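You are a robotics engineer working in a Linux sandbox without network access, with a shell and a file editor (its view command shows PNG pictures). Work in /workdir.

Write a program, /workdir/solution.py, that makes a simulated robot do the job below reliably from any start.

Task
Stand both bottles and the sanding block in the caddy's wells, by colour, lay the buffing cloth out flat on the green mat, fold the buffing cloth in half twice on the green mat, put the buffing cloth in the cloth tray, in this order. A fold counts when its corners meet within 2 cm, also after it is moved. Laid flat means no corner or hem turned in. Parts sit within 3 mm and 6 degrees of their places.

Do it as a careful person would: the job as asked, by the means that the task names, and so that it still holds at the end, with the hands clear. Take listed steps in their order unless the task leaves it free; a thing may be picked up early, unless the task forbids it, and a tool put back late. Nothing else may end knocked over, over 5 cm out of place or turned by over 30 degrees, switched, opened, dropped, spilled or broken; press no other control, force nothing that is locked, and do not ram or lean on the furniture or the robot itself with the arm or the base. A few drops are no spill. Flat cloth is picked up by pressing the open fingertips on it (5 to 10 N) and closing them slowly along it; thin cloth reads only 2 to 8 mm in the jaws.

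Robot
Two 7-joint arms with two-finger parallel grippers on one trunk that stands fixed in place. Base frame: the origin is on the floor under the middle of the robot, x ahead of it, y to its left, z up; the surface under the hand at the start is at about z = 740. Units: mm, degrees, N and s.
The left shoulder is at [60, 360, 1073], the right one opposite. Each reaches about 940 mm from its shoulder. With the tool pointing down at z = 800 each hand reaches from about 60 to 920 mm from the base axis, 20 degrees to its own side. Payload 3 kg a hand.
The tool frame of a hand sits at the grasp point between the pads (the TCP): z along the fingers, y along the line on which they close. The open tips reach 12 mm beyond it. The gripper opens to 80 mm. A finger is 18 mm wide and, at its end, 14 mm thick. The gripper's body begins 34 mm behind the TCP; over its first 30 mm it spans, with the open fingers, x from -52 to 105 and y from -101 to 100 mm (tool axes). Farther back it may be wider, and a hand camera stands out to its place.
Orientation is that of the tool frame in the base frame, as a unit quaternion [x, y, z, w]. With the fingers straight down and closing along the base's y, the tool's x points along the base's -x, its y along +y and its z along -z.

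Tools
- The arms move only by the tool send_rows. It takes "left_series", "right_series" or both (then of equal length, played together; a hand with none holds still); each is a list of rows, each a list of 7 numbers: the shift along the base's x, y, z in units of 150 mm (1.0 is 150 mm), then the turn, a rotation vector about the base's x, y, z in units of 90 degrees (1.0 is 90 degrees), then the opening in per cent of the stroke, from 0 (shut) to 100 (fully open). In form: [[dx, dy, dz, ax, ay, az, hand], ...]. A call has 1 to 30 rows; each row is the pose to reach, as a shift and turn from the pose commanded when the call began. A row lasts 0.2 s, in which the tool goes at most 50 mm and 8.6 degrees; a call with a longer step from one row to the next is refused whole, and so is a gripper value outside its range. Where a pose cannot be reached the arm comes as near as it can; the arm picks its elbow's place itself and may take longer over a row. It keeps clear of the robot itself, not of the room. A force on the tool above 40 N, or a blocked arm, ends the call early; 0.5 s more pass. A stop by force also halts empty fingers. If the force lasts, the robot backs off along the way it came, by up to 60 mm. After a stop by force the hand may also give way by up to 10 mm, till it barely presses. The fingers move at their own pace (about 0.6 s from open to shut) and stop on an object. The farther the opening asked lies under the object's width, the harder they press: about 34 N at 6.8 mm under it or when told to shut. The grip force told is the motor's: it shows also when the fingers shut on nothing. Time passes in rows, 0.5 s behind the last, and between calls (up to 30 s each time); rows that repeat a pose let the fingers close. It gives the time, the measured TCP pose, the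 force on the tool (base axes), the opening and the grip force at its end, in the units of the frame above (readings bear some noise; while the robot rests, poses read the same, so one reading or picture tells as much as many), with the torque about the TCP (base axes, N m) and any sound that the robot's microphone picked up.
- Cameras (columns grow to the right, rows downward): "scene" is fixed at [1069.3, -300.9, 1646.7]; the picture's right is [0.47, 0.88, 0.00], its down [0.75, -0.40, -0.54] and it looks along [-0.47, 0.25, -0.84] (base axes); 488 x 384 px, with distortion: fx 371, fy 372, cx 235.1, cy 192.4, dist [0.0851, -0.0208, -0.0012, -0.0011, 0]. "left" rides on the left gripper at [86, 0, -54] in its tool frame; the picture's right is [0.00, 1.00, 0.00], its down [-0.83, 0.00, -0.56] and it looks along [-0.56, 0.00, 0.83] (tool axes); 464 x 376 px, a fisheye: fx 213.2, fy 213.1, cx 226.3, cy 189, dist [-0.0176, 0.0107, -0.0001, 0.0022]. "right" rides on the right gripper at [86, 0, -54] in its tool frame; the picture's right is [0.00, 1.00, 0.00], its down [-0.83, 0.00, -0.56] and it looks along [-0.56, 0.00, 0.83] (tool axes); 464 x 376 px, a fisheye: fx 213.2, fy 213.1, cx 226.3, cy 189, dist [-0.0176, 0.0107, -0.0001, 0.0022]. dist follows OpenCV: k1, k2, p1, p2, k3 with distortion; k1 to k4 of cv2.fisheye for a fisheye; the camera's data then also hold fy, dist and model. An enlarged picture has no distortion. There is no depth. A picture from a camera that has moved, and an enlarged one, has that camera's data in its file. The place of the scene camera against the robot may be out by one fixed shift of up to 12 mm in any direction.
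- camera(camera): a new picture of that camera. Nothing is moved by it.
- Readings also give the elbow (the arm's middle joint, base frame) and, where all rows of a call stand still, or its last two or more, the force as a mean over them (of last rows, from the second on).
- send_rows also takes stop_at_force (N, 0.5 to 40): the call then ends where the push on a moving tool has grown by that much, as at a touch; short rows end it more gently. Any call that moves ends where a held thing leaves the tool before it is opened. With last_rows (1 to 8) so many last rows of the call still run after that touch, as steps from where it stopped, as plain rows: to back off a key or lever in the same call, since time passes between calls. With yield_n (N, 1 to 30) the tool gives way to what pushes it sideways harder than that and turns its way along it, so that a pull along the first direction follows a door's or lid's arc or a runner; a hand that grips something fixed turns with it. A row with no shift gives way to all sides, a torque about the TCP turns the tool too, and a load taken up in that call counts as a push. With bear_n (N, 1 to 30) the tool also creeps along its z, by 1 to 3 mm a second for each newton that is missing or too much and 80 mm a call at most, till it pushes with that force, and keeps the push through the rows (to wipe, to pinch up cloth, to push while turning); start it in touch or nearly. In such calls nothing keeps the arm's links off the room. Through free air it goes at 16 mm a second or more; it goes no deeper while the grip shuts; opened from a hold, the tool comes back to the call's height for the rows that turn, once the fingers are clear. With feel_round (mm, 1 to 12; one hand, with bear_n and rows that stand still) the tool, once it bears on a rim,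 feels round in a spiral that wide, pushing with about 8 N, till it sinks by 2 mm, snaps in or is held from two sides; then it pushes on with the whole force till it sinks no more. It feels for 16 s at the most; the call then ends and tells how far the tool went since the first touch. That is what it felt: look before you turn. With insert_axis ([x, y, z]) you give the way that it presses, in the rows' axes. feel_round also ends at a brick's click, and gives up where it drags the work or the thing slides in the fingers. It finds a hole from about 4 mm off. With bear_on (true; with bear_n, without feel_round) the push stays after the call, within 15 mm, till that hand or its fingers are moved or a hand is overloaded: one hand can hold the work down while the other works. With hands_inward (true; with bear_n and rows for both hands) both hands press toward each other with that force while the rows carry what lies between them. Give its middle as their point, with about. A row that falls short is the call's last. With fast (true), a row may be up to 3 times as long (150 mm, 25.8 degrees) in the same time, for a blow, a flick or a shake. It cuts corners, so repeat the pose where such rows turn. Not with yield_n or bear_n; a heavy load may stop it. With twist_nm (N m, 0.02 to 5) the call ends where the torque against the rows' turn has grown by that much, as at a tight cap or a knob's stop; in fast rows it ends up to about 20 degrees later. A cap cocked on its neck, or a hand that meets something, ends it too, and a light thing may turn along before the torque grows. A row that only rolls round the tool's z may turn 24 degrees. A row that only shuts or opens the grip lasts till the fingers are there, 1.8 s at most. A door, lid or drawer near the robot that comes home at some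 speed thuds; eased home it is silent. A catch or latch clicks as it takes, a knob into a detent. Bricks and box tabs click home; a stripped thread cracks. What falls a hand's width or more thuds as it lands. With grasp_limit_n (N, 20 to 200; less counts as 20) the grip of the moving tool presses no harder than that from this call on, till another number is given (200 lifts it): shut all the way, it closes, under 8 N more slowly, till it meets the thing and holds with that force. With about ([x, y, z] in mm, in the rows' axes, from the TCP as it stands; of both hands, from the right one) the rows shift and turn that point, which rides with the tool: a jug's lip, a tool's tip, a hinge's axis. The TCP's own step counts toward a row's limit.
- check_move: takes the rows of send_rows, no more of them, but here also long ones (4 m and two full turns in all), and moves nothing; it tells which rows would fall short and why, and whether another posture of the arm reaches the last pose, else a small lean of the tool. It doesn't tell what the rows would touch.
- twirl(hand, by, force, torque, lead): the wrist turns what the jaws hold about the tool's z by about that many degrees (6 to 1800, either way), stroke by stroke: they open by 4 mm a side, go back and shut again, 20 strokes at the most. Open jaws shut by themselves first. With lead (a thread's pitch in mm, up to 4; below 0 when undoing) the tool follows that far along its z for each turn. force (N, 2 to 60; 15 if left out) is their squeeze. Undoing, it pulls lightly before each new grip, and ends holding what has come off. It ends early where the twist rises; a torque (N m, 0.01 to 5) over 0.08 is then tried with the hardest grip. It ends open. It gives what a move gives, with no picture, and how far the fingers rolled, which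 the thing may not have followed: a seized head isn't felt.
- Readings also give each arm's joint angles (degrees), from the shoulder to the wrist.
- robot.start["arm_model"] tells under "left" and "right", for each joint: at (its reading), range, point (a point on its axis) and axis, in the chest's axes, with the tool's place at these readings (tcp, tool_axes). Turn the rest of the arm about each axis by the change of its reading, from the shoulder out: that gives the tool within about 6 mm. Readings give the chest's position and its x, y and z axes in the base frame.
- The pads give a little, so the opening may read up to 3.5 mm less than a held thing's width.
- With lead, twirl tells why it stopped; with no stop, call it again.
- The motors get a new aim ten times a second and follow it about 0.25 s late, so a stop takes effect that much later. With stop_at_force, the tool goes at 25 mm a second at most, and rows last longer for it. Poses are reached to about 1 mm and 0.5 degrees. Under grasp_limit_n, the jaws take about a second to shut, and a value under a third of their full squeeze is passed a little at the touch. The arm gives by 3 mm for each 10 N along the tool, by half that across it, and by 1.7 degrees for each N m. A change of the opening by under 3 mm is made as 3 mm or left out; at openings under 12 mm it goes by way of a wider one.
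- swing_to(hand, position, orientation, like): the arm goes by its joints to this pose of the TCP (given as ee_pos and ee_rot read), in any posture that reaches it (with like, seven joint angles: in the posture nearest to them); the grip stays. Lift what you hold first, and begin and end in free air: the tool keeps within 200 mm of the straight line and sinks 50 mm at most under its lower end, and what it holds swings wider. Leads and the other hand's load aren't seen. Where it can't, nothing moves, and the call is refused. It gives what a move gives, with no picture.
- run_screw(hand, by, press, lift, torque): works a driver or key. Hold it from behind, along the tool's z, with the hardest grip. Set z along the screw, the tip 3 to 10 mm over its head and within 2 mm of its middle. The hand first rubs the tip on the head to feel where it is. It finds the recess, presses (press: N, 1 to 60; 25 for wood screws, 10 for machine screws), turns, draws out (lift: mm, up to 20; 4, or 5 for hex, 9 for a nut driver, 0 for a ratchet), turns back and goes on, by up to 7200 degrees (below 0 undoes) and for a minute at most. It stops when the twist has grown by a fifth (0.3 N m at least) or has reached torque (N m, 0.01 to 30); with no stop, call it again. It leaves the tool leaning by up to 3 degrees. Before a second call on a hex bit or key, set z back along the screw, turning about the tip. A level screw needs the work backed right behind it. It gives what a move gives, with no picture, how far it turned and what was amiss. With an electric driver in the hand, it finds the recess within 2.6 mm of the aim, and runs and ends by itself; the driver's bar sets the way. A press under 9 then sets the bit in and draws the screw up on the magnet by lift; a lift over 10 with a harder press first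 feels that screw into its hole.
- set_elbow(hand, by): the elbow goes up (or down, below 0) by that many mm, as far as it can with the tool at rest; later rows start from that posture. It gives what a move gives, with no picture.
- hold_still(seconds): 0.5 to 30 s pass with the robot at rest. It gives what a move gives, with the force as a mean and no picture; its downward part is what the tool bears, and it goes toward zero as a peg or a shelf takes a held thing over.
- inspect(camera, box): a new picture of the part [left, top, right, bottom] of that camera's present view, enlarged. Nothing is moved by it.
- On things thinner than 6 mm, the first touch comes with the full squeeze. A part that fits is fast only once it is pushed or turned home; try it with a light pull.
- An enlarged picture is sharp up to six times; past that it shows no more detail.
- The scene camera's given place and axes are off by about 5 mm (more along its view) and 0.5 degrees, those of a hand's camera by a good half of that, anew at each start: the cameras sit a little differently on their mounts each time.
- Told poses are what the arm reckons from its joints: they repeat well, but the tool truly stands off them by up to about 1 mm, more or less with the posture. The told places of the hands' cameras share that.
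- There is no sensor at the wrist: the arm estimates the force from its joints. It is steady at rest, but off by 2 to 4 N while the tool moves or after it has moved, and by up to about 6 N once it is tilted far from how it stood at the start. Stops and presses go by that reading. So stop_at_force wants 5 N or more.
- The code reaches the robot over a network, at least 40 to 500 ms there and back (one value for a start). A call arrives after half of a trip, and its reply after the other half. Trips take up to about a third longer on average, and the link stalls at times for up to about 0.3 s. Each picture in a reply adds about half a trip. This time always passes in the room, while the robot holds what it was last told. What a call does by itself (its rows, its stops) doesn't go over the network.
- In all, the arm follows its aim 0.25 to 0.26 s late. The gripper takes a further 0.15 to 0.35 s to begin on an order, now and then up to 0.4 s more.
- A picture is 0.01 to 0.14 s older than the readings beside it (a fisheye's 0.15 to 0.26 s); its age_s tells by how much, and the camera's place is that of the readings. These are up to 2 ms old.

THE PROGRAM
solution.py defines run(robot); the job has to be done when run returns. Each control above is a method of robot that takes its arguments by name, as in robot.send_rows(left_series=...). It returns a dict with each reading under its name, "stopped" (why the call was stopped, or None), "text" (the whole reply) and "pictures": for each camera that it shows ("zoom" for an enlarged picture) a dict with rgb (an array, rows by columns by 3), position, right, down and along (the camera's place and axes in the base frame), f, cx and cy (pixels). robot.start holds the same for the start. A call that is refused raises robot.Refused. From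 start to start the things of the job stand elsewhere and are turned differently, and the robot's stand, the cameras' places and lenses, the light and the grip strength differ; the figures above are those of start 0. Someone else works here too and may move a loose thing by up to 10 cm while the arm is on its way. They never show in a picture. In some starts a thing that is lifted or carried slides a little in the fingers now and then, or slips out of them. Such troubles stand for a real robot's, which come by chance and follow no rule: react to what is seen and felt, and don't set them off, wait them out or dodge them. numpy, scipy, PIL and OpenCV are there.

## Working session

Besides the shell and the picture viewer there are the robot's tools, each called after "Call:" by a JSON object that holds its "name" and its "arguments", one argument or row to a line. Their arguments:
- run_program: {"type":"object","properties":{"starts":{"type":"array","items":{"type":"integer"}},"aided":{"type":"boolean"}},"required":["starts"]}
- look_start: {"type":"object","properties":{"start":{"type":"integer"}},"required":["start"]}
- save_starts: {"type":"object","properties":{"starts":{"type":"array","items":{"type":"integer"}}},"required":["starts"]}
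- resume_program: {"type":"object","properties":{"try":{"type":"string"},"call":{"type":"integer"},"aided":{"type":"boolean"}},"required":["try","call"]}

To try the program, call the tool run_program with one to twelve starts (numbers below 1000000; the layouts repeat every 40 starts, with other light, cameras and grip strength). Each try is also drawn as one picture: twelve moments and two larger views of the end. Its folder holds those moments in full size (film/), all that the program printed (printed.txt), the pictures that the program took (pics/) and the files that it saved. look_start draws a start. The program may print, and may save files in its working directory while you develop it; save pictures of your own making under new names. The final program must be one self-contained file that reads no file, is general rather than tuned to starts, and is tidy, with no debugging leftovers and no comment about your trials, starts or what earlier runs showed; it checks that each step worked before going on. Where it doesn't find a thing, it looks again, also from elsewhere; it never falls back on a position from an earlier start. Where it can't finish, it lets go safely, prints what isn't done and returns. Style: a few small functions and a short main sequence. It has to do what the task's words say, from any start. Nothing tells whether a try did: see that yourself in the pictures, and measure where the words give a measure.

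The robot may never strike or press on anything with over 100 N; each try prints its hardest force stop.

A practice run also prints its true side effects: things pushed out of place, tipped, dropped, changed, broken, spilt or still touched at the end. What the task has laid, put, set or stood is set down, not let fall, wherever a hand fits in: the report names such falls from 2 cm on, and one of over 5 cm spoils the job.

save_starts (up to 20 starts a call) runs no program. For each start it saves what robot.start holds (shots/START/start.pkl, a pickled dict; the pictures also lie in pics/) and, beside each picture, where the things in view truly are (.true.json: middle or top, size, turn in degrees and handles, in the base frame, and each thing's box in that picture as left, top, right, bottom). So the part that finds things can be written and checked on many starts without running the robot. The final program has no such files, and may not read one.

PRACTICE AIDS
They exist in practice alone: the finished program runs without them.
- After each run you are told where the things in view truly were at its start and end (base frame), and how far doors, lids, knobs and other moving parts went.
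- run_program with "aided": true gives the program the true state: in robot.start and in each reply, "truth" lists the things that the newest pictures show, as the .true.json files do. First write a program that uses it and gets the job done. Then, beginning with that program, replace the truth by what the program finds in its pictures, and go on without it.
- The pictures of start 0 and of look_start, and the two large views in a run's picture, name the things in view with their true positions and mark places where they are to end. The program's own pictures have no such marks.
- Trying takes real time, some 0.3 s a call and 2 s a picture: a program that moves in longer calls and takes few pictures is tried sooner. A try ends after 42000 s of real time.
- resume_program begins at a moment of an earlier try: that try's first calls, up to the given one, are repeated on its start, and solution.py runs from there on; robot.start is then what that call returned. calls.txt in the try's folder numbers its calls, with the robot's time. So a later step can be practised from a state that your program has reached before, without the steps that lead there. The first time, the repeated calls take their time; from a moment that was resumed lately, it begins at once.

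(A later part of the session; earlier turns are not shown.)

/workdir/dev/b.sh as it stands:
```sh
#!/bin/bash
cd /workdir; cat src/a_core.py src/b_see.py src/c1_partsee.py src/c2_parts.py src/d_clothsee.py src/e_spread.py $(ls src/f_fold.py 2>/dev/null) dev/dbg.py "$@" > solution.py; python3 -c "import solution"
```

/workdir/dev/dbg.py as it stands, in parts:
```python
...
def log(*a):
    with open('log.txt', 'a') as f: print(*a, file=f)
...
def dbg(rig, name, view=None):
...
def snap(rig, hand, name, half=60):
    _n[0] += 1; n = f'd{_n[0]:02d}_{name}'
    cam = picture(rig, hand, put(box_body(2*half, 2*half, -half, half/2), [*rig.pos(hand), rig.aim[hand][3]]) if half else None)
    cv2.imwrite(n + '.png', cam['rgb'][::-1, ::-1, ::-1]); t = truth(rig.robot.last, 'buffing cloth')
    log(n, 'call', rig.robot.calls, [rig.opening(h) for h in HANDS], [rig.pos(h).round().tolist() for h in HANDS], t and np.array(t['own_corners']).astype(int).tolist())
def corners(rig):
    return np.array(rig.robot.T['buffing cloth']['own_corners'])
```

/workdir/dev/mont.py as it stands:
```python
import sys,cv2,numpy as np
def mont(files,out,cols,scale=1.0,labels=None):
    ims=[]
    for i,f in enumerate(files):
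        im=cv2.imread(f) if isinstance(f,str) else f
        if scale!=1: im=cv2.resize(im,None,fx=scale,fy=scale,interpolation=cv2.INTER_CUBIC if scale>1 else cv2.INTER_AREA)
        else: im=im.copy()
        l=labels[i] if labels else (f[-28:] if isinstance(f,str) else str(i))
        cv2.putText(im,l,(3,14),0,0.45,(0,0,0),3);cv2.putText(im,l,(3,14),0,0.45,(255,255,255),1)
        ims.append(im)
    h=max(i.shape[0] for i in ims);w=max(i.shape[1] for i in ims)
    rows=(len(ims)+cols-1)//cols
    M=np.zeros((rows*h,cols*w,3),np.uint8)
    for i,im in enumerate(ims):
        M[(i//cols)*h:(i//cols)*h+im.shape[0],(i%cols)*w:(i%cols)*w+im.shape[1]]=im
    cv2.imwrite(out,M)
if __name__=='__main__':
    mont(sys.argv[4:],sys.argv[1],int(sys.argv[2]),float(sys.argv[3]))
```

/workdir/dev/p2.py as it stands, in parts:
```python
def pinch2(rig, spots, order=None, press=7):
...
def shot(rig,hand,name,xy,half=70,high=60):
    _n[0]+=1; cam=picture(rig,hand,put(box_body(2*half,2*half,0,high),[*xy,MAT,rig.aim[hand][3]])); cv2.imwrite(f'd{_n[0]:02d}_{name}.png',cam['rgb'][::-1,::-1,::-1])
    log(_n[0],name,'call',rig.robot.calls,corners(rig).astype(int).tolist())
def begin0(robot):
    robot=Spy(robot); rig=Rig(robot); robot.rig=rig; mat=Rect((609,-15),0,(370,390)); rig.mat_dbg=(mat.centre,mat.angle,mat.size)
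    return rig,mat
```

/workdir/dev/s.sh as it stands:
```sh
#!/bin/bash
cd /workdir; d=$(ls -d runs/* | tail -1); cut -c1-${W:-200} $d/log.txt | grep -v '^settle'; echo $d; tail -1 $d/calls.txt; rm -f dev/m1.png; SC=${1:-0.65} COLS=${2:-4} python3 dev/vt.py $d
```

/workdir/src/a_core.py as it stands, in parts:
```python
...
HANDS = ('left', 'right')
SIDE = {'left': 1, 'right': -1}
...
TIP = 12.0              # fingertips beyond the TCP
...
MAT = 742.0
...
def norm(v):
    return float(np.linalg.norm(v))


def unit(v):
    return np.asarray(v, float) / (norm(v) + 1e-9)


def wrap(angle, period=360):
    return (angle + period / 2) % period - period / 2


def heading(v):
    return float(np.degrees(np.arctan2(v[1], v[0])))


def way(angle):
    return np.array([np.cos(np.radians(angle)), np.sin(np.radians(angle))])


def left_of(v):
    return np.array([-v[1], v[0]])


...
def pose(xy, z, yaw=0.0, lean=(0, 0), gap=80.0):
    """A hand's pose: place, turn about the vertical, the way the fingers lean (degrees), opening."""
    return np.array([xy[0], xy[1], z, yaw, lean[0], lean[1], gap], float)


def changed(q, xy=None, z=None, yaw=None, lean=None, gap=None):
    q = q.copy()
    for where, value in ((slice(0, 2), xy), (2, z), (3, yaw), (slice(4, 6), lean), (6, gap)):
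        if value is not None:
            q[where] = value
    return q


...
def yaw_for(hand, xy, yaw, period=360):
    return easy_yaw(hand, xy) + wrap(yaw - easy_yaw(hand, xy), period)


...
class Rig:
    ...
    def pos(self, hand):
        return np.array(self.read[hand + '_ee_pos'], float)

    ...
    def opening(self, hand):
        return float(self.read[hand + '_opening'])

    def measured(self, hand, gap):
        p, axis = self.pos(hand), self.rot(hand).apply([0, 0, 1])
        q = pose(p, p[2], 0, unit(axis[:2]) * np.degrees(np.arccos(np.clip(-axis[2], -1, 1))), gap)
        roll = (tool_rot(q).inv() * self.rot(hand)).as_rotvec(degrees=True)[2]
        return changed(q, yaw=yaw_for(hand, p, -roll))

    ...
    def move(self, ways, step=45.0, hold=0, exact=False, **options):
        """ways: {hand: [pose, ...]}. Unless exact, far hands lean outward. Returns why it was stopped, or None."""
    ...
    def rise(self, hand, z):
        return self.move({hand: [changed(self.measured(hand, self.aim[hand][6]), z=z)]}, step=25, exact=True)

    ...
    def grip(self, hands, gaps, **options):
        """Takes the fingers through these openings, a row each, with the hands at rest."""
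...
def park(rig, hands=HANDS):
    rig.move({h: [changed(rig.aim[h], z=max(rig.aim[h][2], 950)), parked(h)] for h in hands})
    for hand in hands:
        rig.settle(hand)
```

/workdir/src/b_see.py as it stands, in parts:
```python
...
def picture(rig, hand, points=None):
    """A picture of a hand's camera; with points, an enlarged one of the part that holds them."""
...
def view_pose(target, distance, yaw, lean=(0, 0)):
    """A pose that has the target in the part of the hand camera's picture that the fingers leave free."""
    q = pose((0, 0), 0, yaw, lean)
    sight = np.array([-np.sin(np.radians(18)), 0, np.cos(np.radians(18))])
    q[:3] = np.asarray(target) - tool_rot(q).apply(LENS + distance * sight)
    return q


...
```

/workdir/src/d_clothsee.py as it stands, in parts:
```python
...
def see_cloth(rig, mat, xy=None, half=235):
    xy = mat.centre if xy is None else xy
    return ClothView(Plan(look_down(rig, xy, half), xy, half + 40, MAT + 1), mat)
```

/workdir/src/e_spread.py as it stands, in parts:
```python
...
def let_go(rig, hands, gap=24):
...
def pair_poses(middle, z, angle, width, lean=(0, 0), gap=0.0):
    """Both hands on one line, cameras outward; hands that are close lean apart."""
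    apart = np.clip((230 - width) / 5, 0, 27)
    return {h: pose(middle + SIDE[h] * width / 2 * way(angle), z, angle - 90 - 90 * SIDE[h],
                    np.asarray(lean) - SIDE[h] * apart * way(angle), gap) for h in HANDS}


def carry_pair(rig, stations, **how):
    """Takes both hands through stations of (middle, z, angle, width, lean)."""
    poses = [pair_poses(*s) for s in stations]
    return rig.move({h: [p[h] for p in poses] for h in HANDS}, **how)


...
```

Call:
{"name": "resume_program", "arguments": {
  "try": "021_start0",
  "call": 94,
  "aided": true
}}

```text
start 0: the program ran to its end; ended at 299 s after 27 calls; force stops 1, the hardest at 40 N; side effects: none; picture: runs/043_start0/film.png
truly, at the start (base frame, mm): polish bottle middle [852.0, -316.0, 790.0], turned -155.0 degrees; sealant bottle middle [525.0, -319.0, 786.0], turned 58.0 degrees; sanding block middle [676.0, -437.0, 763.0], turned -91.0 degrees; buffing cloth middle [568.0, 45.0, 763.0], its own corners [[608.0, -19.0, 743.0], [663.0, 52.0, 767.0], [519.0, 28.0, 743.0], [504.0, -41.0, 753.0]], 22% lying open; green mat top [609.0, -15.0, 742.0], turned 90.0 degrees; cloth tray top [691.0, 353.0, 744.0], turned 73.0 degrees; polishing caddy middle [680.0, -285.0, 754.0], turned -180.0 degrees; red plug middle [583.0, -530.0, 746.0], turned 90.0 degrees; right lamp cluster middle [485.0, -601.0, 804.0], turned 90.0 degrees; red plug middle [583.0, -580.0, 746.0], turned 90.0 degrees; red test lead middle [702.0, -555.0, 742.0]; cloth tray middle [691.0, 353.0, 752.0], turned 73.0 degrees; blue plug middle [583.0, -630.0, 746.0], turned 90.0 degrees; blue plug middle [583.0, -680.0, 746.0], turned 90.0 degrees
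truly, at the end (base frame, mm): polish bottle middle [852.0, -316.0, 790.0], turned -155.0 degrees; sealant bottle middle [525.0, -319.0, 786.0], turned 58.0 degrees; sanding block middle [676.0, -437.0, 763.0], turned -91.0 degrees; buffing cloth middle [646.0, -21.0, 745.0], its own corners [[701.0, 121.0, 743.0], [705.0, -168.0, 746.0], [709.0, -170.0, 748.0], [713.0, 123.0, 746.0]], 49% lying open; green mat top [609.0, -15.0, 742.0], turned 90.0 degrees; cloth tray top [691.0, 353.0, 744.0], turned 73.0 degrees
real 45
```

```bash
cd /workdir && dev/s.sh 0.8 4
```

```text
  STOP call 9 stopped in row 2 (left hand): the force on the tool passed its limit at 40 N (the readings are from after the stop); the commanded pose is now the measured one
1 tunnel call 11 [[701, 121, 743], [705, -168, 746], [709, -170, 748], [714, 122, 746]]
d02_under call 14 [80.0, 79.6] [[669.0, 89.0, 787.0], [520.0, -329.0, 1190.0]] [[701, 121, 743], [705, -168, 746], [709, -170, 748], [712, 123, 746]]
d03_shut call 16 [0.0, 79.6] [[670.0, 99.0, 788.0], [520.0, -329.0, 1190.0]] [[701, 121, 743], [705, -168, 746], [709, -170, 748], [713, 123, 746]]
d04_top call 18 [0.0, 79.6] [[671.0, -18.0, 867.0], [520.0, -329.0, 1190.0]] [[701, 121, 743], [705, -168, 746], [709, -170, 748], [713, 123, 746]]
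d05_end call 20 [0.0, 79.6] [[671.0, -136.0, 776.0], [520.0, -330.0, 1190.0]] [[701, 121, 743], [705, -168, 746], [709, -170, 748], [713, 123, 746]]
d06_top t 298.0 call 26 [80.0, 79.6] [[701, 121, 743], [705, -168, 746], [709, -170, 748], [713, 123, 746]] 0.49
7 zoom call 27 [[701, 121, 743], [705, -168, 746], [709, -170, 748], [713, 123, 746]]
runs/043_start0
121 298.5 s inspect
```

View /workdir/dev/m1.png

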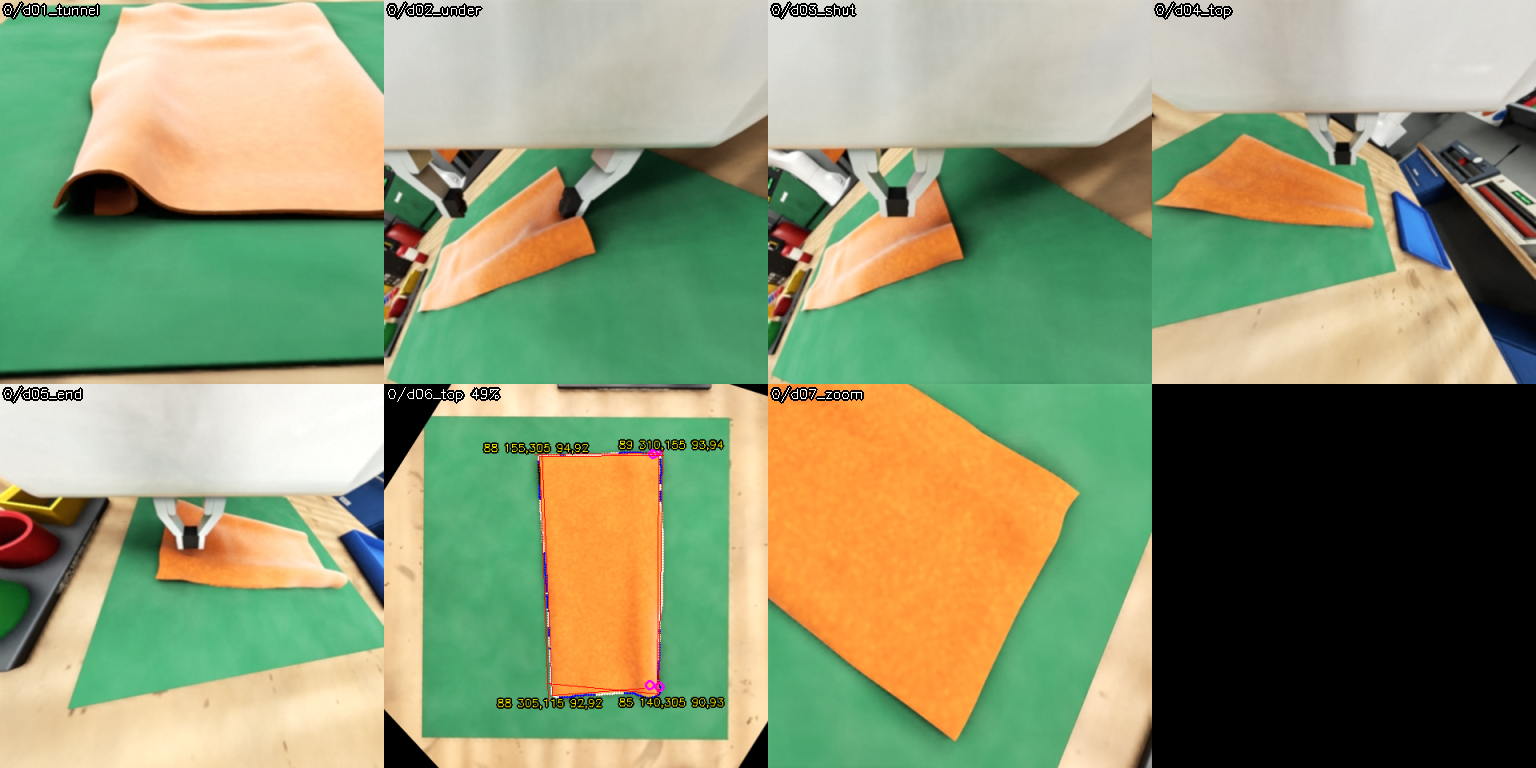

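```bash
cd /workdir && cat > dev/p3.py <<'EOF'

ENDS={'left':np.array([[580,133.5],[727,127],[564,-165.5],[712.4,-170]]),'right':np.array([[564,-165.5],[712.4,-170],[580,133.5],[727,127]])}
def frame(A):
    K,S,K1,S1=ENDS[A]; n=unit(S-K); return K,S,n,-SIDE[A]*left_of(n)
def land(rig,A,q,press=7):
    rig.move({A:[changed(q,z=max(860,min(rig.aim[A][2],950))),changed(q,z=800)]}); rig.move({A:[changed(q,z=MAT+TIP+8)]},step=25); rig.grip([A],[q[6]]*3,bear_n=press)
def squeeze(rig,A,g0,g1,shift=(0,0),rows=8):
    rig.read=rig.robot.send_rows(**{A+'_series':[[float(shift[0]*t/150),float(shift[1]*t/150),0,0,0,0,float((g0+(g1-g0)*u)/.8)] for t,u in zip([0,*np.linspace(0,1,rows+1)[1:]],[*np.linspace(0,1,rows+1)[1:],1])]})
    rig.grip([A],[g1]); rig.aim[A]=rig.measured(A,g1); log('squeezed',A,rig.opening(A),rig.pos(A),rig.read[A+'_ft_force'])
    return rig.aim[A]
def side(rig,A,name,m,f,half=55):
    rig.move({A:[changed(rig.aim[A],z=850)]},step=20)
    rig.move({A:[view_pose([*m,MAT],230,yaw_for(A,m,heading(f)),40*f)]}); shot(rig,A,name,m+10*f,half,30)
EOF
cat > dev/h2.py <<'EOF'

def run(robot):
    rig,mat=begin0(robot); park(rig)
    A='right'; K,S,n,f=frame(A); m=K+80*n
    land(rig,A,pose(m+8*f,MAT,yaw_for(A,m,heading(f)),gap=80),18); q=squeeze(rig,A,80,20); snap(rig,A,'along',40)
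    side(rig,A,'along',m,f); park(rig,[A])
    A='left'; K,S,n,f=frame(A); m=K+85*n
    land(rig,A,pose(m+14*f,MAT,yaw_for(A,m,heading(n)+180),gap=44)); q=squeeze(rig,A,44,0,20*f); snap(rig,A,'ridge',30)
    rig.move({A:[changed(q,z=q[2]+25,xy=q[:2]+15*f)]},step=10,hold=8); snap(rig,A,'lifted',40)
    rig.move({A:[changed(q,z=q[2]+8,xy=q[:2]+15*f)]},step=10); rig.grip([A],[15,30,50,70]); snap(rig,A,'open',40)
    side(rig,A,'after',m,f,70)
    print('real',round(time.time()-_T0))
EOF
dev/b.sh dev/p2.py dev/p3.py dev/h2.py
```

```text
(no output)
```

Call:
{"name": "resume_program", "arguments": {
  "try": "021_start0",
  "call": 94,
  "aided": true
}}

```text
start 0: the program ran to its end; ended at 298 s after 28 calls; force stops 0; side effects: none; picture: runs/044_start0/film.png
truly, at the start (base frame, mm): polish bottle middle [852.0, -316.0, 790.0], turned -155.0 degrees; sealant bottle middle [525.0, -319.0, 786.0], turned 58.0 degrees; sanding block middle [676.0, -437.0, 763.0], turned -91.0 degrees; buffing cloth middle [568.0, 45.0, 763.0], its own corners [[608.0, -19.0, 743.0], [663.0, 52.0, 767.0], [519.0, 28.0, 743.0], [504.0, -41.0, 753.0]], 22% lying open; green mat top [609.0, -15.0, 742.0], turned 90.0 degrees; cloth tray top [691.0, 353.0, 744.0], turned 73.0 degrees; polishing caddy middle [680.0, -285.0, 754.0], turned -180.0 degrees; red plug middle [583.0, -530.0, 746.0], turned 90.0 degrees; right lamp cluster middle [485.0, -601.0, 804.0], turned 90.0 degrees; red plug middle [583.0, -580.0, 746.0], turned 90.0 degrees; red test lead middle [702.0, -555.0, 742.0]; cloth tray middle [691.0, 353.0, 752.0], turned 73.0 degrees; blue plug middle [583.0, -630.0, 746.0], turned 90.0 degrees; blue plug middle [583.0, -680.0, 746.0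], turned 90.0 degrees
truly, at the end (base frame, mm): polish bottle middle [852.0, -316.0, 790.0], turned -155.0 degrees; sealant bottle middle [525.0, -319.0, 786.0], turned 58.0 degrees; sanding block middle [676.0, -437.0, 763.0], turned -91.0 degrees; buffing cloth middle [648.0, -20.0, 746.0], its own corners [[723.0, 120.0, 743.0], [706.0, -168.0, 747.0], [678.0, -167.0, 747.0], [720.0, 124.0, 744.0]], 49% lying open; green mat top [609.0, -15.0, 742.0], turned 90.0 degrees; cloth tray top [691.0, 353.0, 744.0], turned 73.0 degrees; cloth tray middle [691.0, 353.0, 752.0], turned 73.0 degrees
real 68
```

```bash
cd /workdir && dev/s.sh 0.8 3
```

```text
  STOP call 8 stopped in row 5 (right hand): the held thing left the tool; the commanded pose is now the measured one
squeezed right 18.6 [ 646.3 -159.3  757.1] [1.2, 0.9, 2.3]
d01_along call 10 [80.0, 18.6] [[520.0, 331.0, 1190.0], [646.0, -159.0, 757.0]] [[725, 119, 743], [705, -168, 748], [680, -169, 744], [726, 121, 746]]
2 along call 13 [[725, 119, 743], [706, -168, 747], [673, -170, 746], [726, 121, 746]]
squeezed left 2.3 [664.9  97.  756.2] [0.3, 4.7, 7.8]
d03_ridge call 20 [2.3, 80.0] [[665.0, 97.0, 756.0], [520.0, -330.0, 1190.0]] [[723, 120, 743], [706, -168, 747], [678, -167, 748], [714, 123, 744]]
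d04_lifted call 22 [2.3, 80.0] [[662.0, 80.0, 778.0], [520.0, -330.0, 1190.0]] [[723, 120, 744], [706, -168, 747], [678, -167, 747], [703, 114, 769]]
d05_open call 25 [70.3, 80.0] [[664.0, 82.0, 764.0], [520.0, -330.0, 1190.0]] [[723, 120, 743], [706, -168, 747], [678, -167, 747], [720, 124, 744]]
6 after call 28 [[723, 120, 743], [706, -168, 747], [678, -167, 747], [720, 124, 744]]
runs/044_start0
122 298.0 s inspect
```

View /workdir/dev/m1.png

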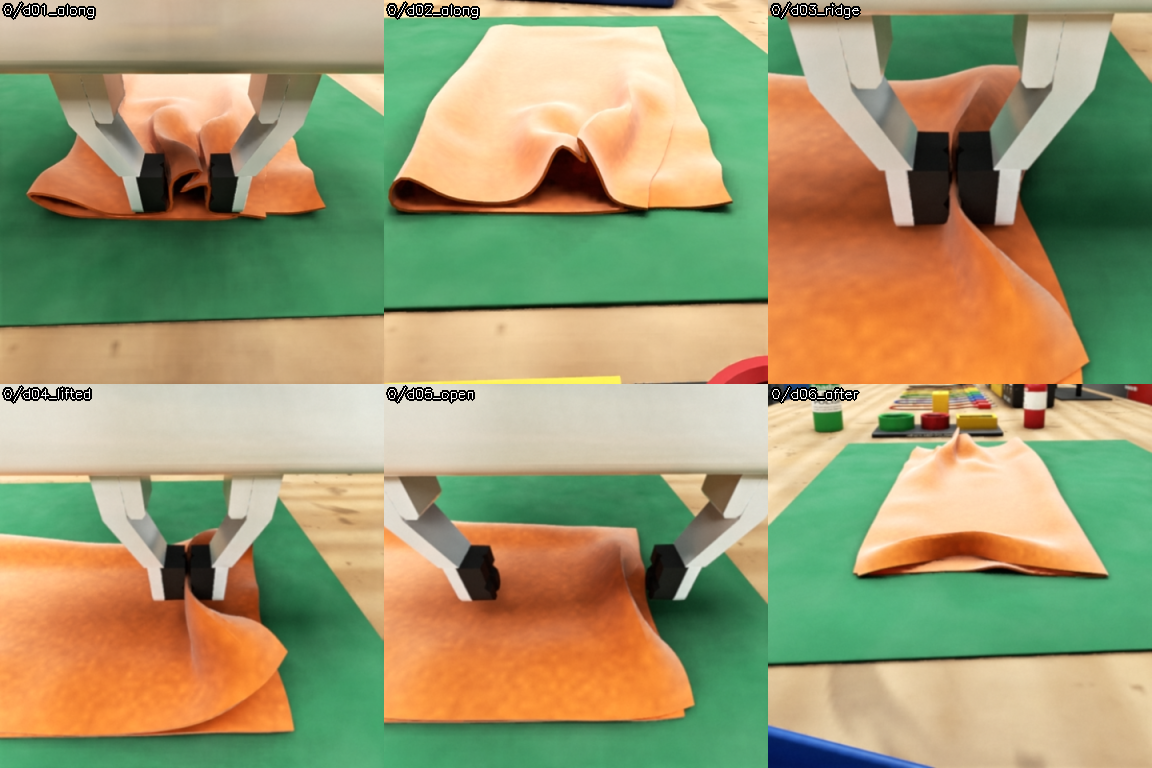

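```bash
cd /workdir && cat > dev/h3.py <<'EOF'

def run(robot):
    rig,mat=begin0(robot); park(rig)
    A='right'; K,S,n,f=frame(A); d=unit(f-n); m=S+28*d
    land(rig,A,pose(m,MAT,yaw_for(A,m,heading(d)),gap=80),7); q=squeeze(rig,A,80,12); snap(rig,A,'corner',40)
    rig.grip([A],[30,50])
    side(rig,A,'corner',m,f); park(rig,[A])
    A='left'; K,S,n,f=frame(A); m=K+34*n
    land(rig,A,pose(m+12*f,MAT,yaw_for(A,m,heading(f)),gap=80)); q=squeeze(rig,A,80,30,25*n); snap(rig,A,'crease',50)
    side(rig,A,'after',m+40*n,f,70)
    d=unit(f-n); m=S+28*d
    land(rig,A,pose(m,MAT,yaw_for(A,m,heading(d)),gap=80),7); q=squeeze(rig,A,80,0)
    rig.move({A:[changed(q,z=q[2]+40,xy=q[:2]+20*d)]},step=10); snap(rig,A,'corner',40)
    rig.move({A:[changed(q,z=q[2]+3,xy=q[:2]+20*d)]},step=10)
    rig.grip([A],[15,30,50]); side(rig,A,'corner',m,f)
    print('real',round(time.time()-_T0))
EOF
dev/b.sh dev/p2.py dev/p3.py dev/h3.py
```

```text
(no output)
```

Call:
{"name": "resume_program", "arguments": {
  "try": "021_start0",
  "call": 94,
  "aided": true
}}

```text
start 0: the program ran to its end; ended at 330 s after 36 calls; force stops 0; side effects: none; picture: runs/045_start0/film.png
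truly, at the start (base frame, mm): polish bottle middle [852.0, -316.0, 790.0], turned -155.0 degrees; sealant bottle middle [525.0, -319.0, 786.0], turned 58.0 degrees; sanding block middle [676.0, -437.0, 763.0], turned -91.0 degrees; buffing cloth middle [568.0, 45.0, 763.0], its own corners [[608.0, -19.0, 743.0], [663.0, 52.0, 767.0], [519.0, 28.0, 743.0], [504.0, -41.0, 753.0]], 22% lying open; green mat top [609.0, -15.0, 742.0], turned 90.0 degrees; cloth tray top [691.0, 353.0, 744.0], turned 73.0 degrees; polishing caddy middle [680.0, -285.0, 754.0], turned -180.0 degrees; red plug middle [583.0, -530.0, 746.0], turned 90.0 degrees; right lamp cluster middle [485.0, -601.0, 804.0], turned 90.0 degrees; red plug middle [583.0, -580.0, 746.0], turned 90.0 degrees; red test lead middle [702.0, -555.0, 742.0]; cloth tray middle [691.0, 353.0, 752.0], turned 73.0 degrees; blue plug middle [583.0, -630.0, 746.0], turned 90.0 degrees; blue plug middle [583.0, -680.0, 746.0], turned 90.0 degrees
truly, at the end (base frame, mm): polish bottle middle [852.0, -316.0, 790.0], turned -155.0 degrees; sealant bottle middle [525.0, -319.0, 786.0], turned 58.0 degrees; sanding block middle [676.0, -437.0, 763.0], turned -91.0 degrees; buffing cloth middle [648.0, -21.0, 747.0], its own corners [[702.0, 106.0, 745.0], [703.0, -166.0, 743.0], [708.0, -169.0, 749.0], [701.0, 105.0, 751.0]], 46% lying open; green mat top [609.0, -15.0, 742.0], turned 90.0 degrees; cloth tray top [691.0, 353.0, 744.0], turned 73.0 degrees; cloth tray middle [691.0, 353.0, 752.0], turned 73.0 degrees
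real 134
```

```bash
cd /workdir && dev/s.sh 0.8 3
```

```text
squeezed right 10.6 [ 693.3 -150.2  754.2] [0.3, -1.6, 5.1]
d01_corner call 10 [80.0, 10.6] [[520.0, 332.0, 1190.0], [693.0, -150.0, 754.0]] [[725, 119, 743], [704, -159, 745], [706, -165, 757], [726, 121, 746]]
2 corner call 14 [[725, 119, 743], [703, -165, 743], [708, -170, 755], [726, 121, 746]]
squeezed left 30.2 [637.9 118.3 756.6] [-4.2, 0.9, 8.7]
d03_crease call 21 [30.2, 77.5] [[638.0, 118.0, 757.0], [520.0, -330.0, 1190.0]] [[725, 119, 743], [702, -165, 743], [706, -171, 754], [726, 120, 746]]
4 after call 24 [[725, 119, 743], [703, -165, 743], [706, -171, 755], [726, 120, 747]]
squeezed left 3.4 [705.8 107.4 754.1] [-0.8, 0.5, 2.2]
d05_corner call 31 [3.4, 77.5] [[691.0, 94.0, 793.0], [520.0, -330.0, 1190.0]] [[701, 104, 789], [703, -166, 743], [708, -169, 749], [701, 102, 798]]
6 corner call 36 [[702, 106, 745], [703, -166, 743], [708, -169, 749], [701, 105, 751]]
runs/045_start0
130 329.7 s inspect
```

View /workdir/dev/m1.png

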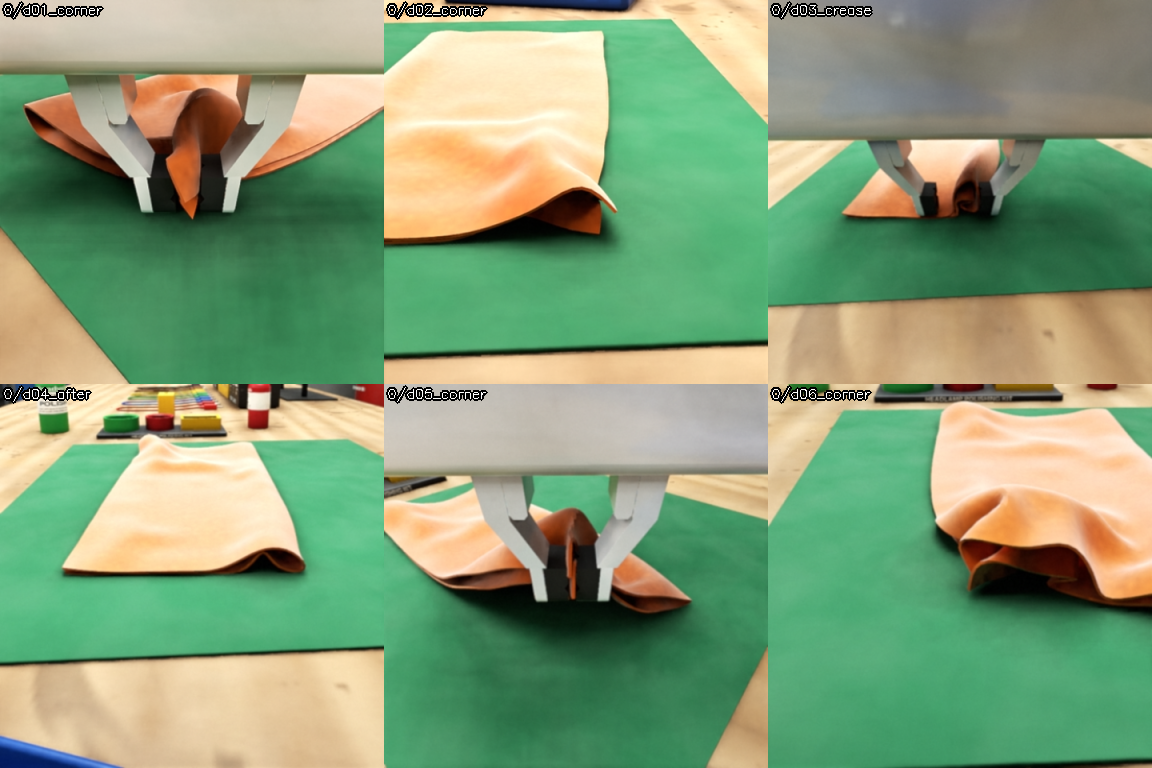

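```bash
cd /workdir && cat > dev/h4.py <<'EOF'

def run(robot):
    rig,mat=begin0(robot); park(rig); picture(rig,'left')
    C=corners(rig)[:,:2]; C=C+(C-C.mean(0))*0.03; FL,FR,NR,NL=C; log(C.round())
    A='left'; n=unit(FL-NL); f=-left_of(n); m=FL-TS*n
    land(rig,A,pose(m+12*f,MAT,yaw_for(A,m,heading(f)),gap=80),7); squeeze(rig,A,80,TG)
    side(rig,A,'tunnel',m,f,70); park(rig,[A]); picture(rig,'left')
    C=corners(rig)[:,:2]; C=C+(C-C.mean(0))*0.03; FL,FR,NR,NL=C
    a,b=NL+12*unit(NR-NL),NR+12*unit(NL-NR)
    angle=heading(a-b); inward=-left_of(way(angle)); mid=(a+b)/2+4*inward; w=norm(a-b)
    pinch2(rig,pair_poses(mid,MAT,angle,w,gap=30))
    FL,FR,NR,NL=corners(rig)[:,:2]
    angle2=heading(FL-FR); goal=(FL+FR)/2+8*left_of(way(angle2))
    def st(s):
        return (mid+(goal-mid)*s, MAT+14+8*s+112*(1-abs(2*s-1)**1.4), angle+(angle2-angle)*s, w)
    carry_pair(rig,[st(t) for t in np.linspace(0,1,16)[1:]],step=30)
    snap(rig,'left','end',60)
    rig.grip(HANDS,[12,24,36]); let_go(rig,HANDS,36)
    v=see_cloth(rig,mat); dbg(rig,'top',v); park(rig)
    side(rig,A,'folded',m,f,80)
    print('real',round(time.time()-_T0))
TS,TG=58,30
EOF
dev/b.sh dev/p2.py dev/p3.py dev/h4.py
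```

```text
(no output)
```

Call:
{"name": "resume_program", "arguments": {
  "try": "018_start0",
  "call": 67,
  "aided": true
}}

```text
start 0: the program ran to its end; ended at 280 s after 35 calls; force stops 1, the hardest at 62 N; side effects: none; picture: runs/046_start0/film.png
truly, at the start (base frame, mm): polish bottle middle [852.0, -316.0, 790.0], turned -155.0 degrees; sealant bottle middle [525.0, -319.0, 786.0], turned 58.0 degrees; sanding block middle [676.0, -437.0, 763.0], turned -91.0 degrees; buffing cloth middle [568.0, 45.0, 763.0], its own corners [[608.0, -19.0, 743.0], [663.0, 52.0, 767.0], [519.0, 28.0, 743.0], [504.0, -41.0, 753.0]], 22% lying open; green mat top [609.0, -15.0, 742.0], turned 90.0 degrees; cloth tray top [691.0, 353.0, 744.0], turned 73.0 degrees; polishing caddy middle [680.0, -285.0, 754.0], turned -180.0 degrees; red plug middle [583.0, -530.0, 746.0], turned 90.0 degrees; right lamp cluster middle [485.0, -601.0, 804.0], turned 90.0 degrees; red plug middle [583.0, -580.0, 746.0], turned 90.0 degrees; red test lead middle [702.0, -555.0, 742.0]; cloth tray middle [691.0, 353.0, 752.0], turned 73.0 degrees; blue plug middle [583.0, -630.0, 746.0], turned 90.0 degrees; blue plug middle [583.0, -680.0, 746.0], turned 90.0 degrees
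truly, at the end (base frame, mm): polish bottle middle [852.0, -316.0, 790.0], turned -155.0 degrees; sealant bottle middle [525.0, -319.0, 786.0], turned 58.0 degrees; sanding block middle [676.0, -437.0, 763.0], turned -91.0 degrees; buffing cloth middle [644.0, -21.0, 746.0], its own corners [[709.0, 119.0, 743.0], [702.0, -172.0, 746.0], [704.0, -170.0, 748.0], [713.0, 122.0, 745.0]], 49% lying open; green mat top [609.0, -15.0, 742.0], turned 90.0 degrees; cloth tray top [691.0, 353.0, 744.0], turned 73.0 degrees; cloth tray middle [691.0, 353.0, 752.0], turned 73.0 degrees
real 83
```

```bash
cd /workdir && dev/s.sh 0.8 4
```

```text
[[ 732.  121.]
 [ 713. -165.]
 [ 420. -165.]
 [ 436.  134.]]
squeezed left 28.7 [673.3 111.3 756. ] [-0.4, 0.4, 6.2]
1 tunnel call 14 [[704, 120, 743], [709, -161, 752], [422, -152, 748], [463, 140, 755]]
  STOP call 22 stopped in row 9 (right hand): the force on the tool passed its limit at 62 N (the readings are from after the stop); the commanded pose is now the measured one
pinch [('left', 1.7, array([462., 132., 758.])), ('right', 1.5, array([ 422., -147.,  756.]))]
d02_end call 25 [1.7, 1.5] [[699.0, 114.0, 764.0], [692.0, -165.0, 763.0]] [[710, 119, 743], [701, -172, 748], [692, -170, 763], [699, 122, 763]]
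d03_top t 268.8 call 31 [79.8, 79.6] [[709, 119, 743], [702, -172, 746], [704, -170, 748], [713, 122, 745]] 0.49
4 folded call 35 [[709, 119, 743], [702, -172, 746], [704, -170, 748], [713, 122, 745]]
runs/046_start0
102 279.4 s inspect
```

View /workdir/dev/m1.png

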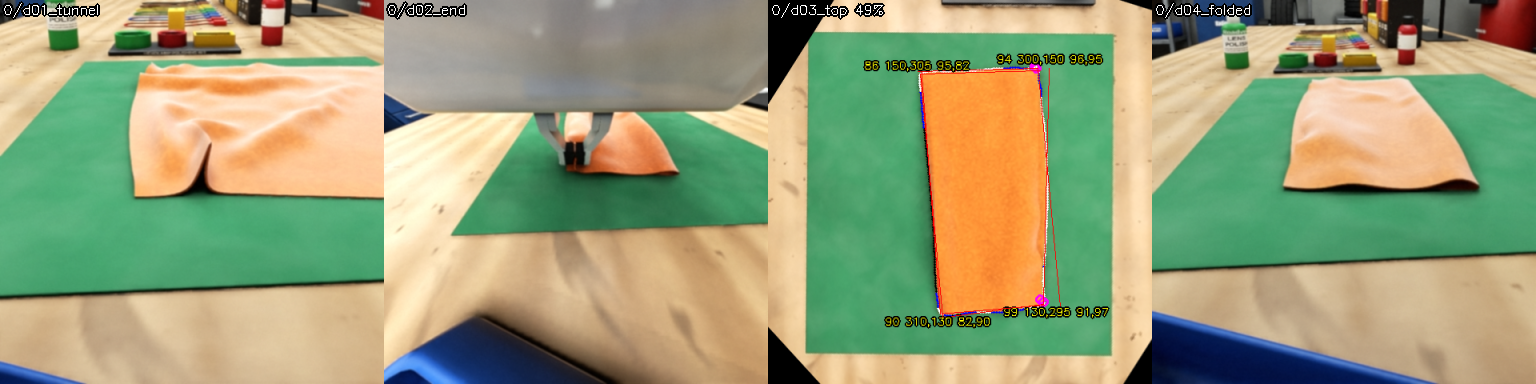

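```bash
cd /workdir && grep -v settle runs/040_start0/log.txt | cut -c1-200; SC=0.7 COLS=4 python3 dev/vt.py runs/040_start0
```

```text
  STOP call 11 stopped in row 5 (left hand): the held thing left the tool; the commanded pose is now the measured one
pinch [('right', 2.9, array([ 696., -155.,  756.])), ('left', 6.1, array([ 582., -160.,  761.]))]
d01_pinched call 13 [6.1, 2.9] [[582.0, -160.0, 761.0], [696.0, -155.0, 756.0]] [[725, 115, 743], [707, -168, 745], [705, -165, 760], [728, 109, 747]]
d02_pinched call 14 [6.1, 2.9] [[582.0, -160.0, 761.0], [696.0, -155.0, 756.0]] [[725, 115, 743], [707, -168, 745], [705, -165, 760], [728, 109, 747]]
d03_top call 16 [2.1, 2.9] [[584.0, -23.0, 880.0], [704.0, -28.0, 876.0]] [[725, 115, 743], [715, -42, 867], [712, -35, 881], [728, 110, 747]]
d04_top call 17 [2.1, 2.9] [[584.0, -23.0, 880.0], [704.0, -28.0, 876.0]] [[725, 115, 743], [716, -42, 868], [713, -35, 881], [728, 110, 747]]
d05_end call 19 [2.1, 2.9] [[592.0, 111.0, 778.0], [711.0, 102.0, 777.0]] [[725, 115, 743], [723, 90, 772], [719, 93, 783], [728, 110, 747]]
d06_end call 20 [2.1, 2.9] [[592.0, 111.0, 778.0], [711.0, 102.0, 777.0]] [[725, 115, 743], [723, 90, 772], [719, 93, 783], [728, 110, 747]]
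d07_open call 22 [50.2, 49.8] [[592.0, 111.0, 777.0], [712.0, 103.0, 778.0]] [[725, 115, 743], [729, 109, 760], [716, 166, 743], [728, 110, 746]]
d08_top t 305.9 call 29 [79.0, 79.8] [[725, 115, 743], [729, 109, 759], [716, 166, 743], [728, 110, 745]] 0.29
```

View /workdir/dev/m1.png

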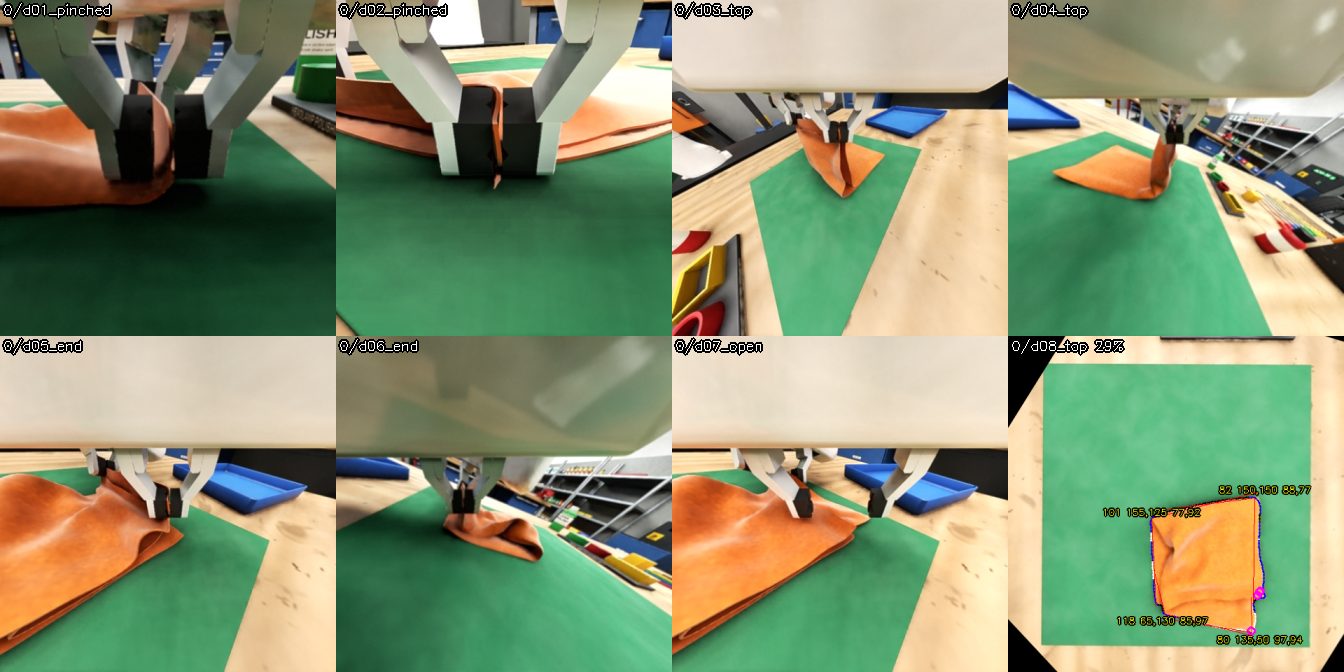

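```bash
cd /workdir && cat >> dev/p3.py <<'EOF'
def shove(rig,A,p,d,dist,gap=0):
    q=pose(p-18*d,MAT,yaw_for(A,p,heading(d),180),gap=gap); land(rig,A,q,5)
    q=rig.measured(A,gap)
    rig.move({A:[changed(q,xy=q[:2]+(dist+9)*d)]},step=8,bear_n=4)
    q=rig.measured(A,gap)
    rig.move({A:[changed(q,z=q[2]+2),changed(q,z=q[2]+5,xy=q[:2]-15*d),changed(q,z=820,xy=q[:2]-30*d)]},step=20)
EOF
cat > dev/h5.py <<'EOF'

def run(robot):
    rig,mat=begin0(robot); park(rig)
    for A,at,dist in (('right',65,45),('left',95,45)):
        K,S,n,f=frame(A); shove(rig,A,S+at*f,-n,dist); side(rig,A,f'{at}_{dist}',K+90*n,f,65)
        shove(rig,A,S+at*f-(dist-20)*n,-n,40); side(rig,A,f'{at}_more',K+90*n,f,65); park(rig,[A])
    print('real',round(time.time()-_T0))
EOF
dev/b.sh dev/p2.py dev/p3.py dev/h5.py
```

```text
(no output)
```

Call:
{"name": "resume_program", "arguments": {
  "try": "021_start0",
  "call": 94,
  "aided": true
}}

```text
start 0: the program ran to its end; ended at 327 s after 40 calls; force stops 0; side effects: none; picture: runs/047_start0/film.png
truly, at the start (base frame, mm): polish bottle middle [852.0, -316.0, 790.0], turned -155.0 degrees; sealant bottle middle [525.0, -319.0, 786.0], turned 58.0 degrees; sanding block middle [676.0, -437.0, 763.0], turned -91.0 degrees; buffing cloth middle [568.0, 45.0, 763.0], its own corners [[608.0, -19.0, 743.0], [663.0, 52.0, 767.0], [519.0, 28.0, 743.0], [504.0, -41.0, 753.0]], 22% lying open; green mat top [609.0, -15.0, 742.0], turned 90.0 degrees; cloth tray top [691.0, 353.0, 744.0], turned 73.0 degrees; polishing caddy middle [680.0, -285.0, 754.0], turned -180.0 degrees; red plug middle [583.0, -530.0, 746.0], turned 90.0 degrees; right lamp cluster middle [485.0, -601.0, 804.0], turned 90.0 degrees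; red plug middle [583.0, -580.0, 746.0], turned 90.0 degrees; red test lead middle [702.0, -555.0, 742.0]; cloth tray middle [691.0, 353.0, 752.0], turned 73.0 degrees; blue plug middle [583.0, -630.0, 746.0], turned 90.0 degrees; blue plug middle [583.0, -680.0, 746.0], turned 90.0 degrees
truly, at the end (base frame, mm): polish bottle middle [852.0, -316.0, 790.0], turned -155.0 degrees; sealant bottle middle [525.0, -319.0, 786.0], turned 58.0 degrees; sanding block middle [676.0, -437.0, 763.0], turned -91.0 degrees; buffing cloth middle [636.0, -22.0, 749.0], its own corners [[710.0, 94.0, 743.0], [677.0, -153.0, 743.0], [685.0, -156.0, 743.0], [715.0, 98.0, 745.0]], 39% lying open; green mat top [609.0, -15.0, 742.0], turned 90.0 degrees; cloth tray top [691.0, 353.0, 744.0], turned 73.0 degrees
real 71
```

```bash
cd /workdir && dev/s.sh 0.8 4
```

```text
1 65_45 call 12 [[726, 116, 743], [687, -159, 743], [690, -161, 743], [726, 119, 746]]
2 65_more call 20 [[727, 112, 743], [677, -153, 743], [684, -155, 743], [728, 114, 745]]
3 95_45 call 30 [[720, 101, 743], [677, -153, 743], [684, -155, 743], [724, 106, 745]]
4 95_more call 38 [[710, 94, 743], [677, -153, 743], [685, -156, 743], [715, 98, 745]]
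runs/047_start0
134 326.8 s swing_to
```

View /workdir/dev/m1.png

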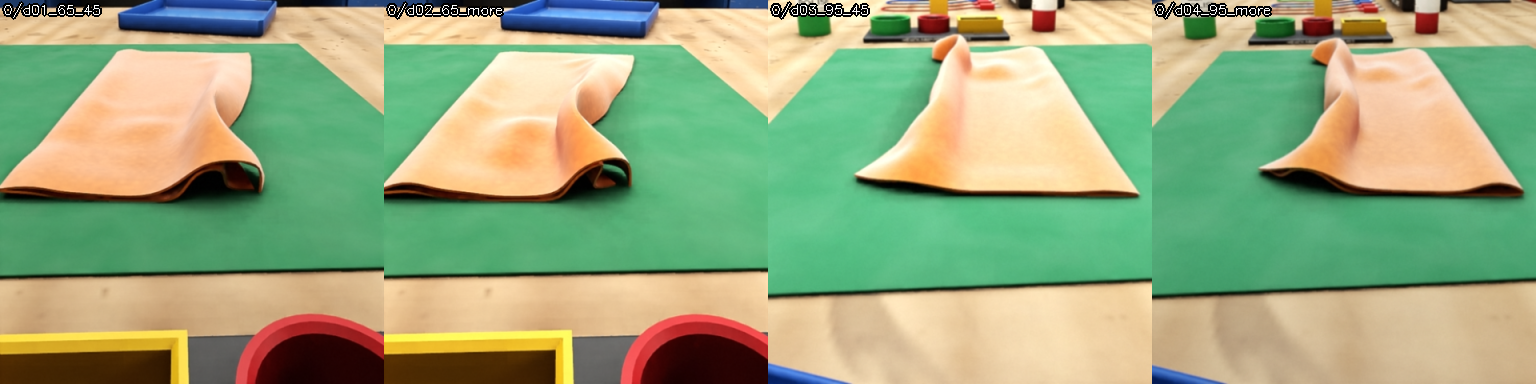

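```bash
cd /workdir && cat > dev/h6.py <<'EOF'

def run(robot):
    rig,mat=begin0(robot); park(rig)
    A='left'; K,S,n,f=frame(A); S1=ENDS[A][3]; d=unit(f-n); a=S+23*d; d1=unit(-f-n)
    turn=wrap(heading(d1)-heading(d))*TURN/90; yaw=yaw_for(A,a,heading(d)+turn/2,180)-turn/2
    land(rig,A,pose(a,MAT,yaw,gap=76),7); q=squeeze(rig,A,76,0)
    a1=S1+21*d1
    def st(s): return changed(q,xy=a+(a1-a)*s-20*np.sin(np.pi*s)*n,z=MAT+14+12*s+125*(1-abs(2*s-1)**1.8),yaw=yaw+turn*min(1,s*1.2))
    for lo in (0,.25,.5,.75):
        rig.move({A:[st(s) for s in np.linspace(lo,lo+.25,5)[1:]]},step=30); dbg(rig,'go')
    snap(rig,A,'end',60)
    rig.grip([A],[15,30,50]); snap(rig,A,'open',60); rig.rise(A,850)
    v=see_cloth(rig,mat); dbg(rig,'top',v); park(rig); side(rig,'right','side',S1-70*n,-f,80)
    print('real',round(time.time()-_T0))
TURN=100
EOF
dev/b.sh dev/p2.py dev/p3.py dev/h6.py
```

```text
(no output)
```

Call:
{"name": "resume_program", "arguments": {
  "try": "021_start0",
  "call": 94,
  "aided": true
}}

```text
start 0: the program ran to its end; ended at 294 s after 28 calls; force stops 0; side effects: none; picture: runs/048_start0/film.png
truly, at the start (base frame, mm): polish bottle middle [852.0, -316.0, 790.0], turned -155.0 degrees; sealant bottle middle [525.0, -319.0, 786.0], turned 58.0 degrees; sanding block middle [676.0, -437.0, 763.0], turned -91.0 degrees; buffing cloth middle [568.0, 45.0, 763.0], its own corners [[608.0, -19.0, 743.0], [663.0, 52.0, 767.0], [519.0, 28.0, 743.0], [504.0, -41.0, 753.0]], 22% lying open; green mat top [609.0, -15.0, 742.0], turned 90.0 degrees; cloth tray top [691.0, 353.0, 744.0], turned 73.0 degrees; polishing caddy middle [680.0, -285.0, 754.0], turned -180.0 degrees; red plug middle [583.0, -530.0, 746.0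], turned 90.0 degrees; right lamp cluster middle [485.0, -601.0, 804.0], turned 90.0 degrees; red plug middle [583.0, -580.0, 746.0], turned 90.0 degrees; red test lead middle [702.0, -555.0, 742.0]; cloth tray middle [691.0, 353.0, 752.0], turned 73.0 degrees; blue plug middle [583.0, -630.0, 746.0], turned 90.0 degrees; blue plug middle [583.0, -680.0, 746.0], turned 90.0 degrees
truly, at the end (base frame, mm): polish bottle middle [852.0, -316.0, 790.0], turned -155.0 degrees; sealant bottle middle [525.0, -319.0, 786.0], turned 58.0 degrees; sanding block middle [676.0, -437.0, 763.0], turned -91.0 degrees; buffing cloth middle [648.0, -88.0, 750.0], its own corners [[699.0, -164.0, 763.0], [707.0, -166.0, 745.0], [714.0, -165.0, 747.0], [693.0, -165.0, 772.0]], 25% lying open; green mat top [609.0, -15.0, 742.0], turned 90.0 degrees; cloth tray top [691.0, 353.0, 744.0], turned 73.0 degrees; polishing caddy middle [680.0, -285.0, 754.0], turned -180.0 degrees; red plug middle [583.0, -530.0, 746.0], turned 90.0 degrees; red test lead middle [702.0, -555.0, 742.0]; red plug middle [583.0, -580.0, 746.0], turned 90.0 degrees; right lamp cluster middle [485.0, -601.0, 804.0], turned 90.0 degrees; blue plug middle [583.0, -630.0, 746.0], turned 90.0 degrees; blue test lead middle [702.0, -655.0, 742.0]; blue plug middle [583.0, -680.0, 746.0], turned 90.0 degrees
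real 56
```

```bash
cd /workdir && dev/s.sh 0.75 4
```

```text
squeezed left 2.5 [710.2 110.4 754.1] [2.0, -1.6, 4.4]
d01_go t 263.9 call 11 [2.5, 79.6] [[701, 48, 839], [707, -167, 744], [714, -164, 745], [701, 48, 843]] 0.38
d02_go t 265.6 call 13 [2.5, 79.6] [[693, -23, 880], [707, -167, 744], [714, -164, 745], [692, -23, 884]] 0.31
d03_go t 267.5 call 15 [2.5, 79.6] [[692, -93, 846], [707, -167, 744], [714, -164, 745], [692, -93, 850]] 0.28
d04_go t 270.0 call 17 [2.5, 79.6] [[703, -163, 762], [707, -167, 744], [715, -165, 748], [702, -161, 765]] 0.25
d05_end call 18 [2.5, 79.6] [[697.0, -155.0, 767.0], [521.0, -330.0, 1190.0]] [[703, -162, 762], [707, -167, 744], [715, -165, 748], [702, -161, 765]]
d06_open call 20 [50.4, 79.6] [[698.0, -155.0, 768.0], [521.0, -330.0, 1190.0]] [[699, -164, 763], [707, -166, 745], [714, -165, 747], [693, -165, 772]]
d07_top t 281.1 call 24 [79.6, 79.6] [[699, -164, 763], [707, -166, 745], [714, -165, 747], [693, -165, 772]] 0.25
8 side call 28 [[699, -164, 763], [707, -166, 745], [714, -165, 747], [693, -165, 772]]
runs/048_start0
122 293.4 s inspect
```

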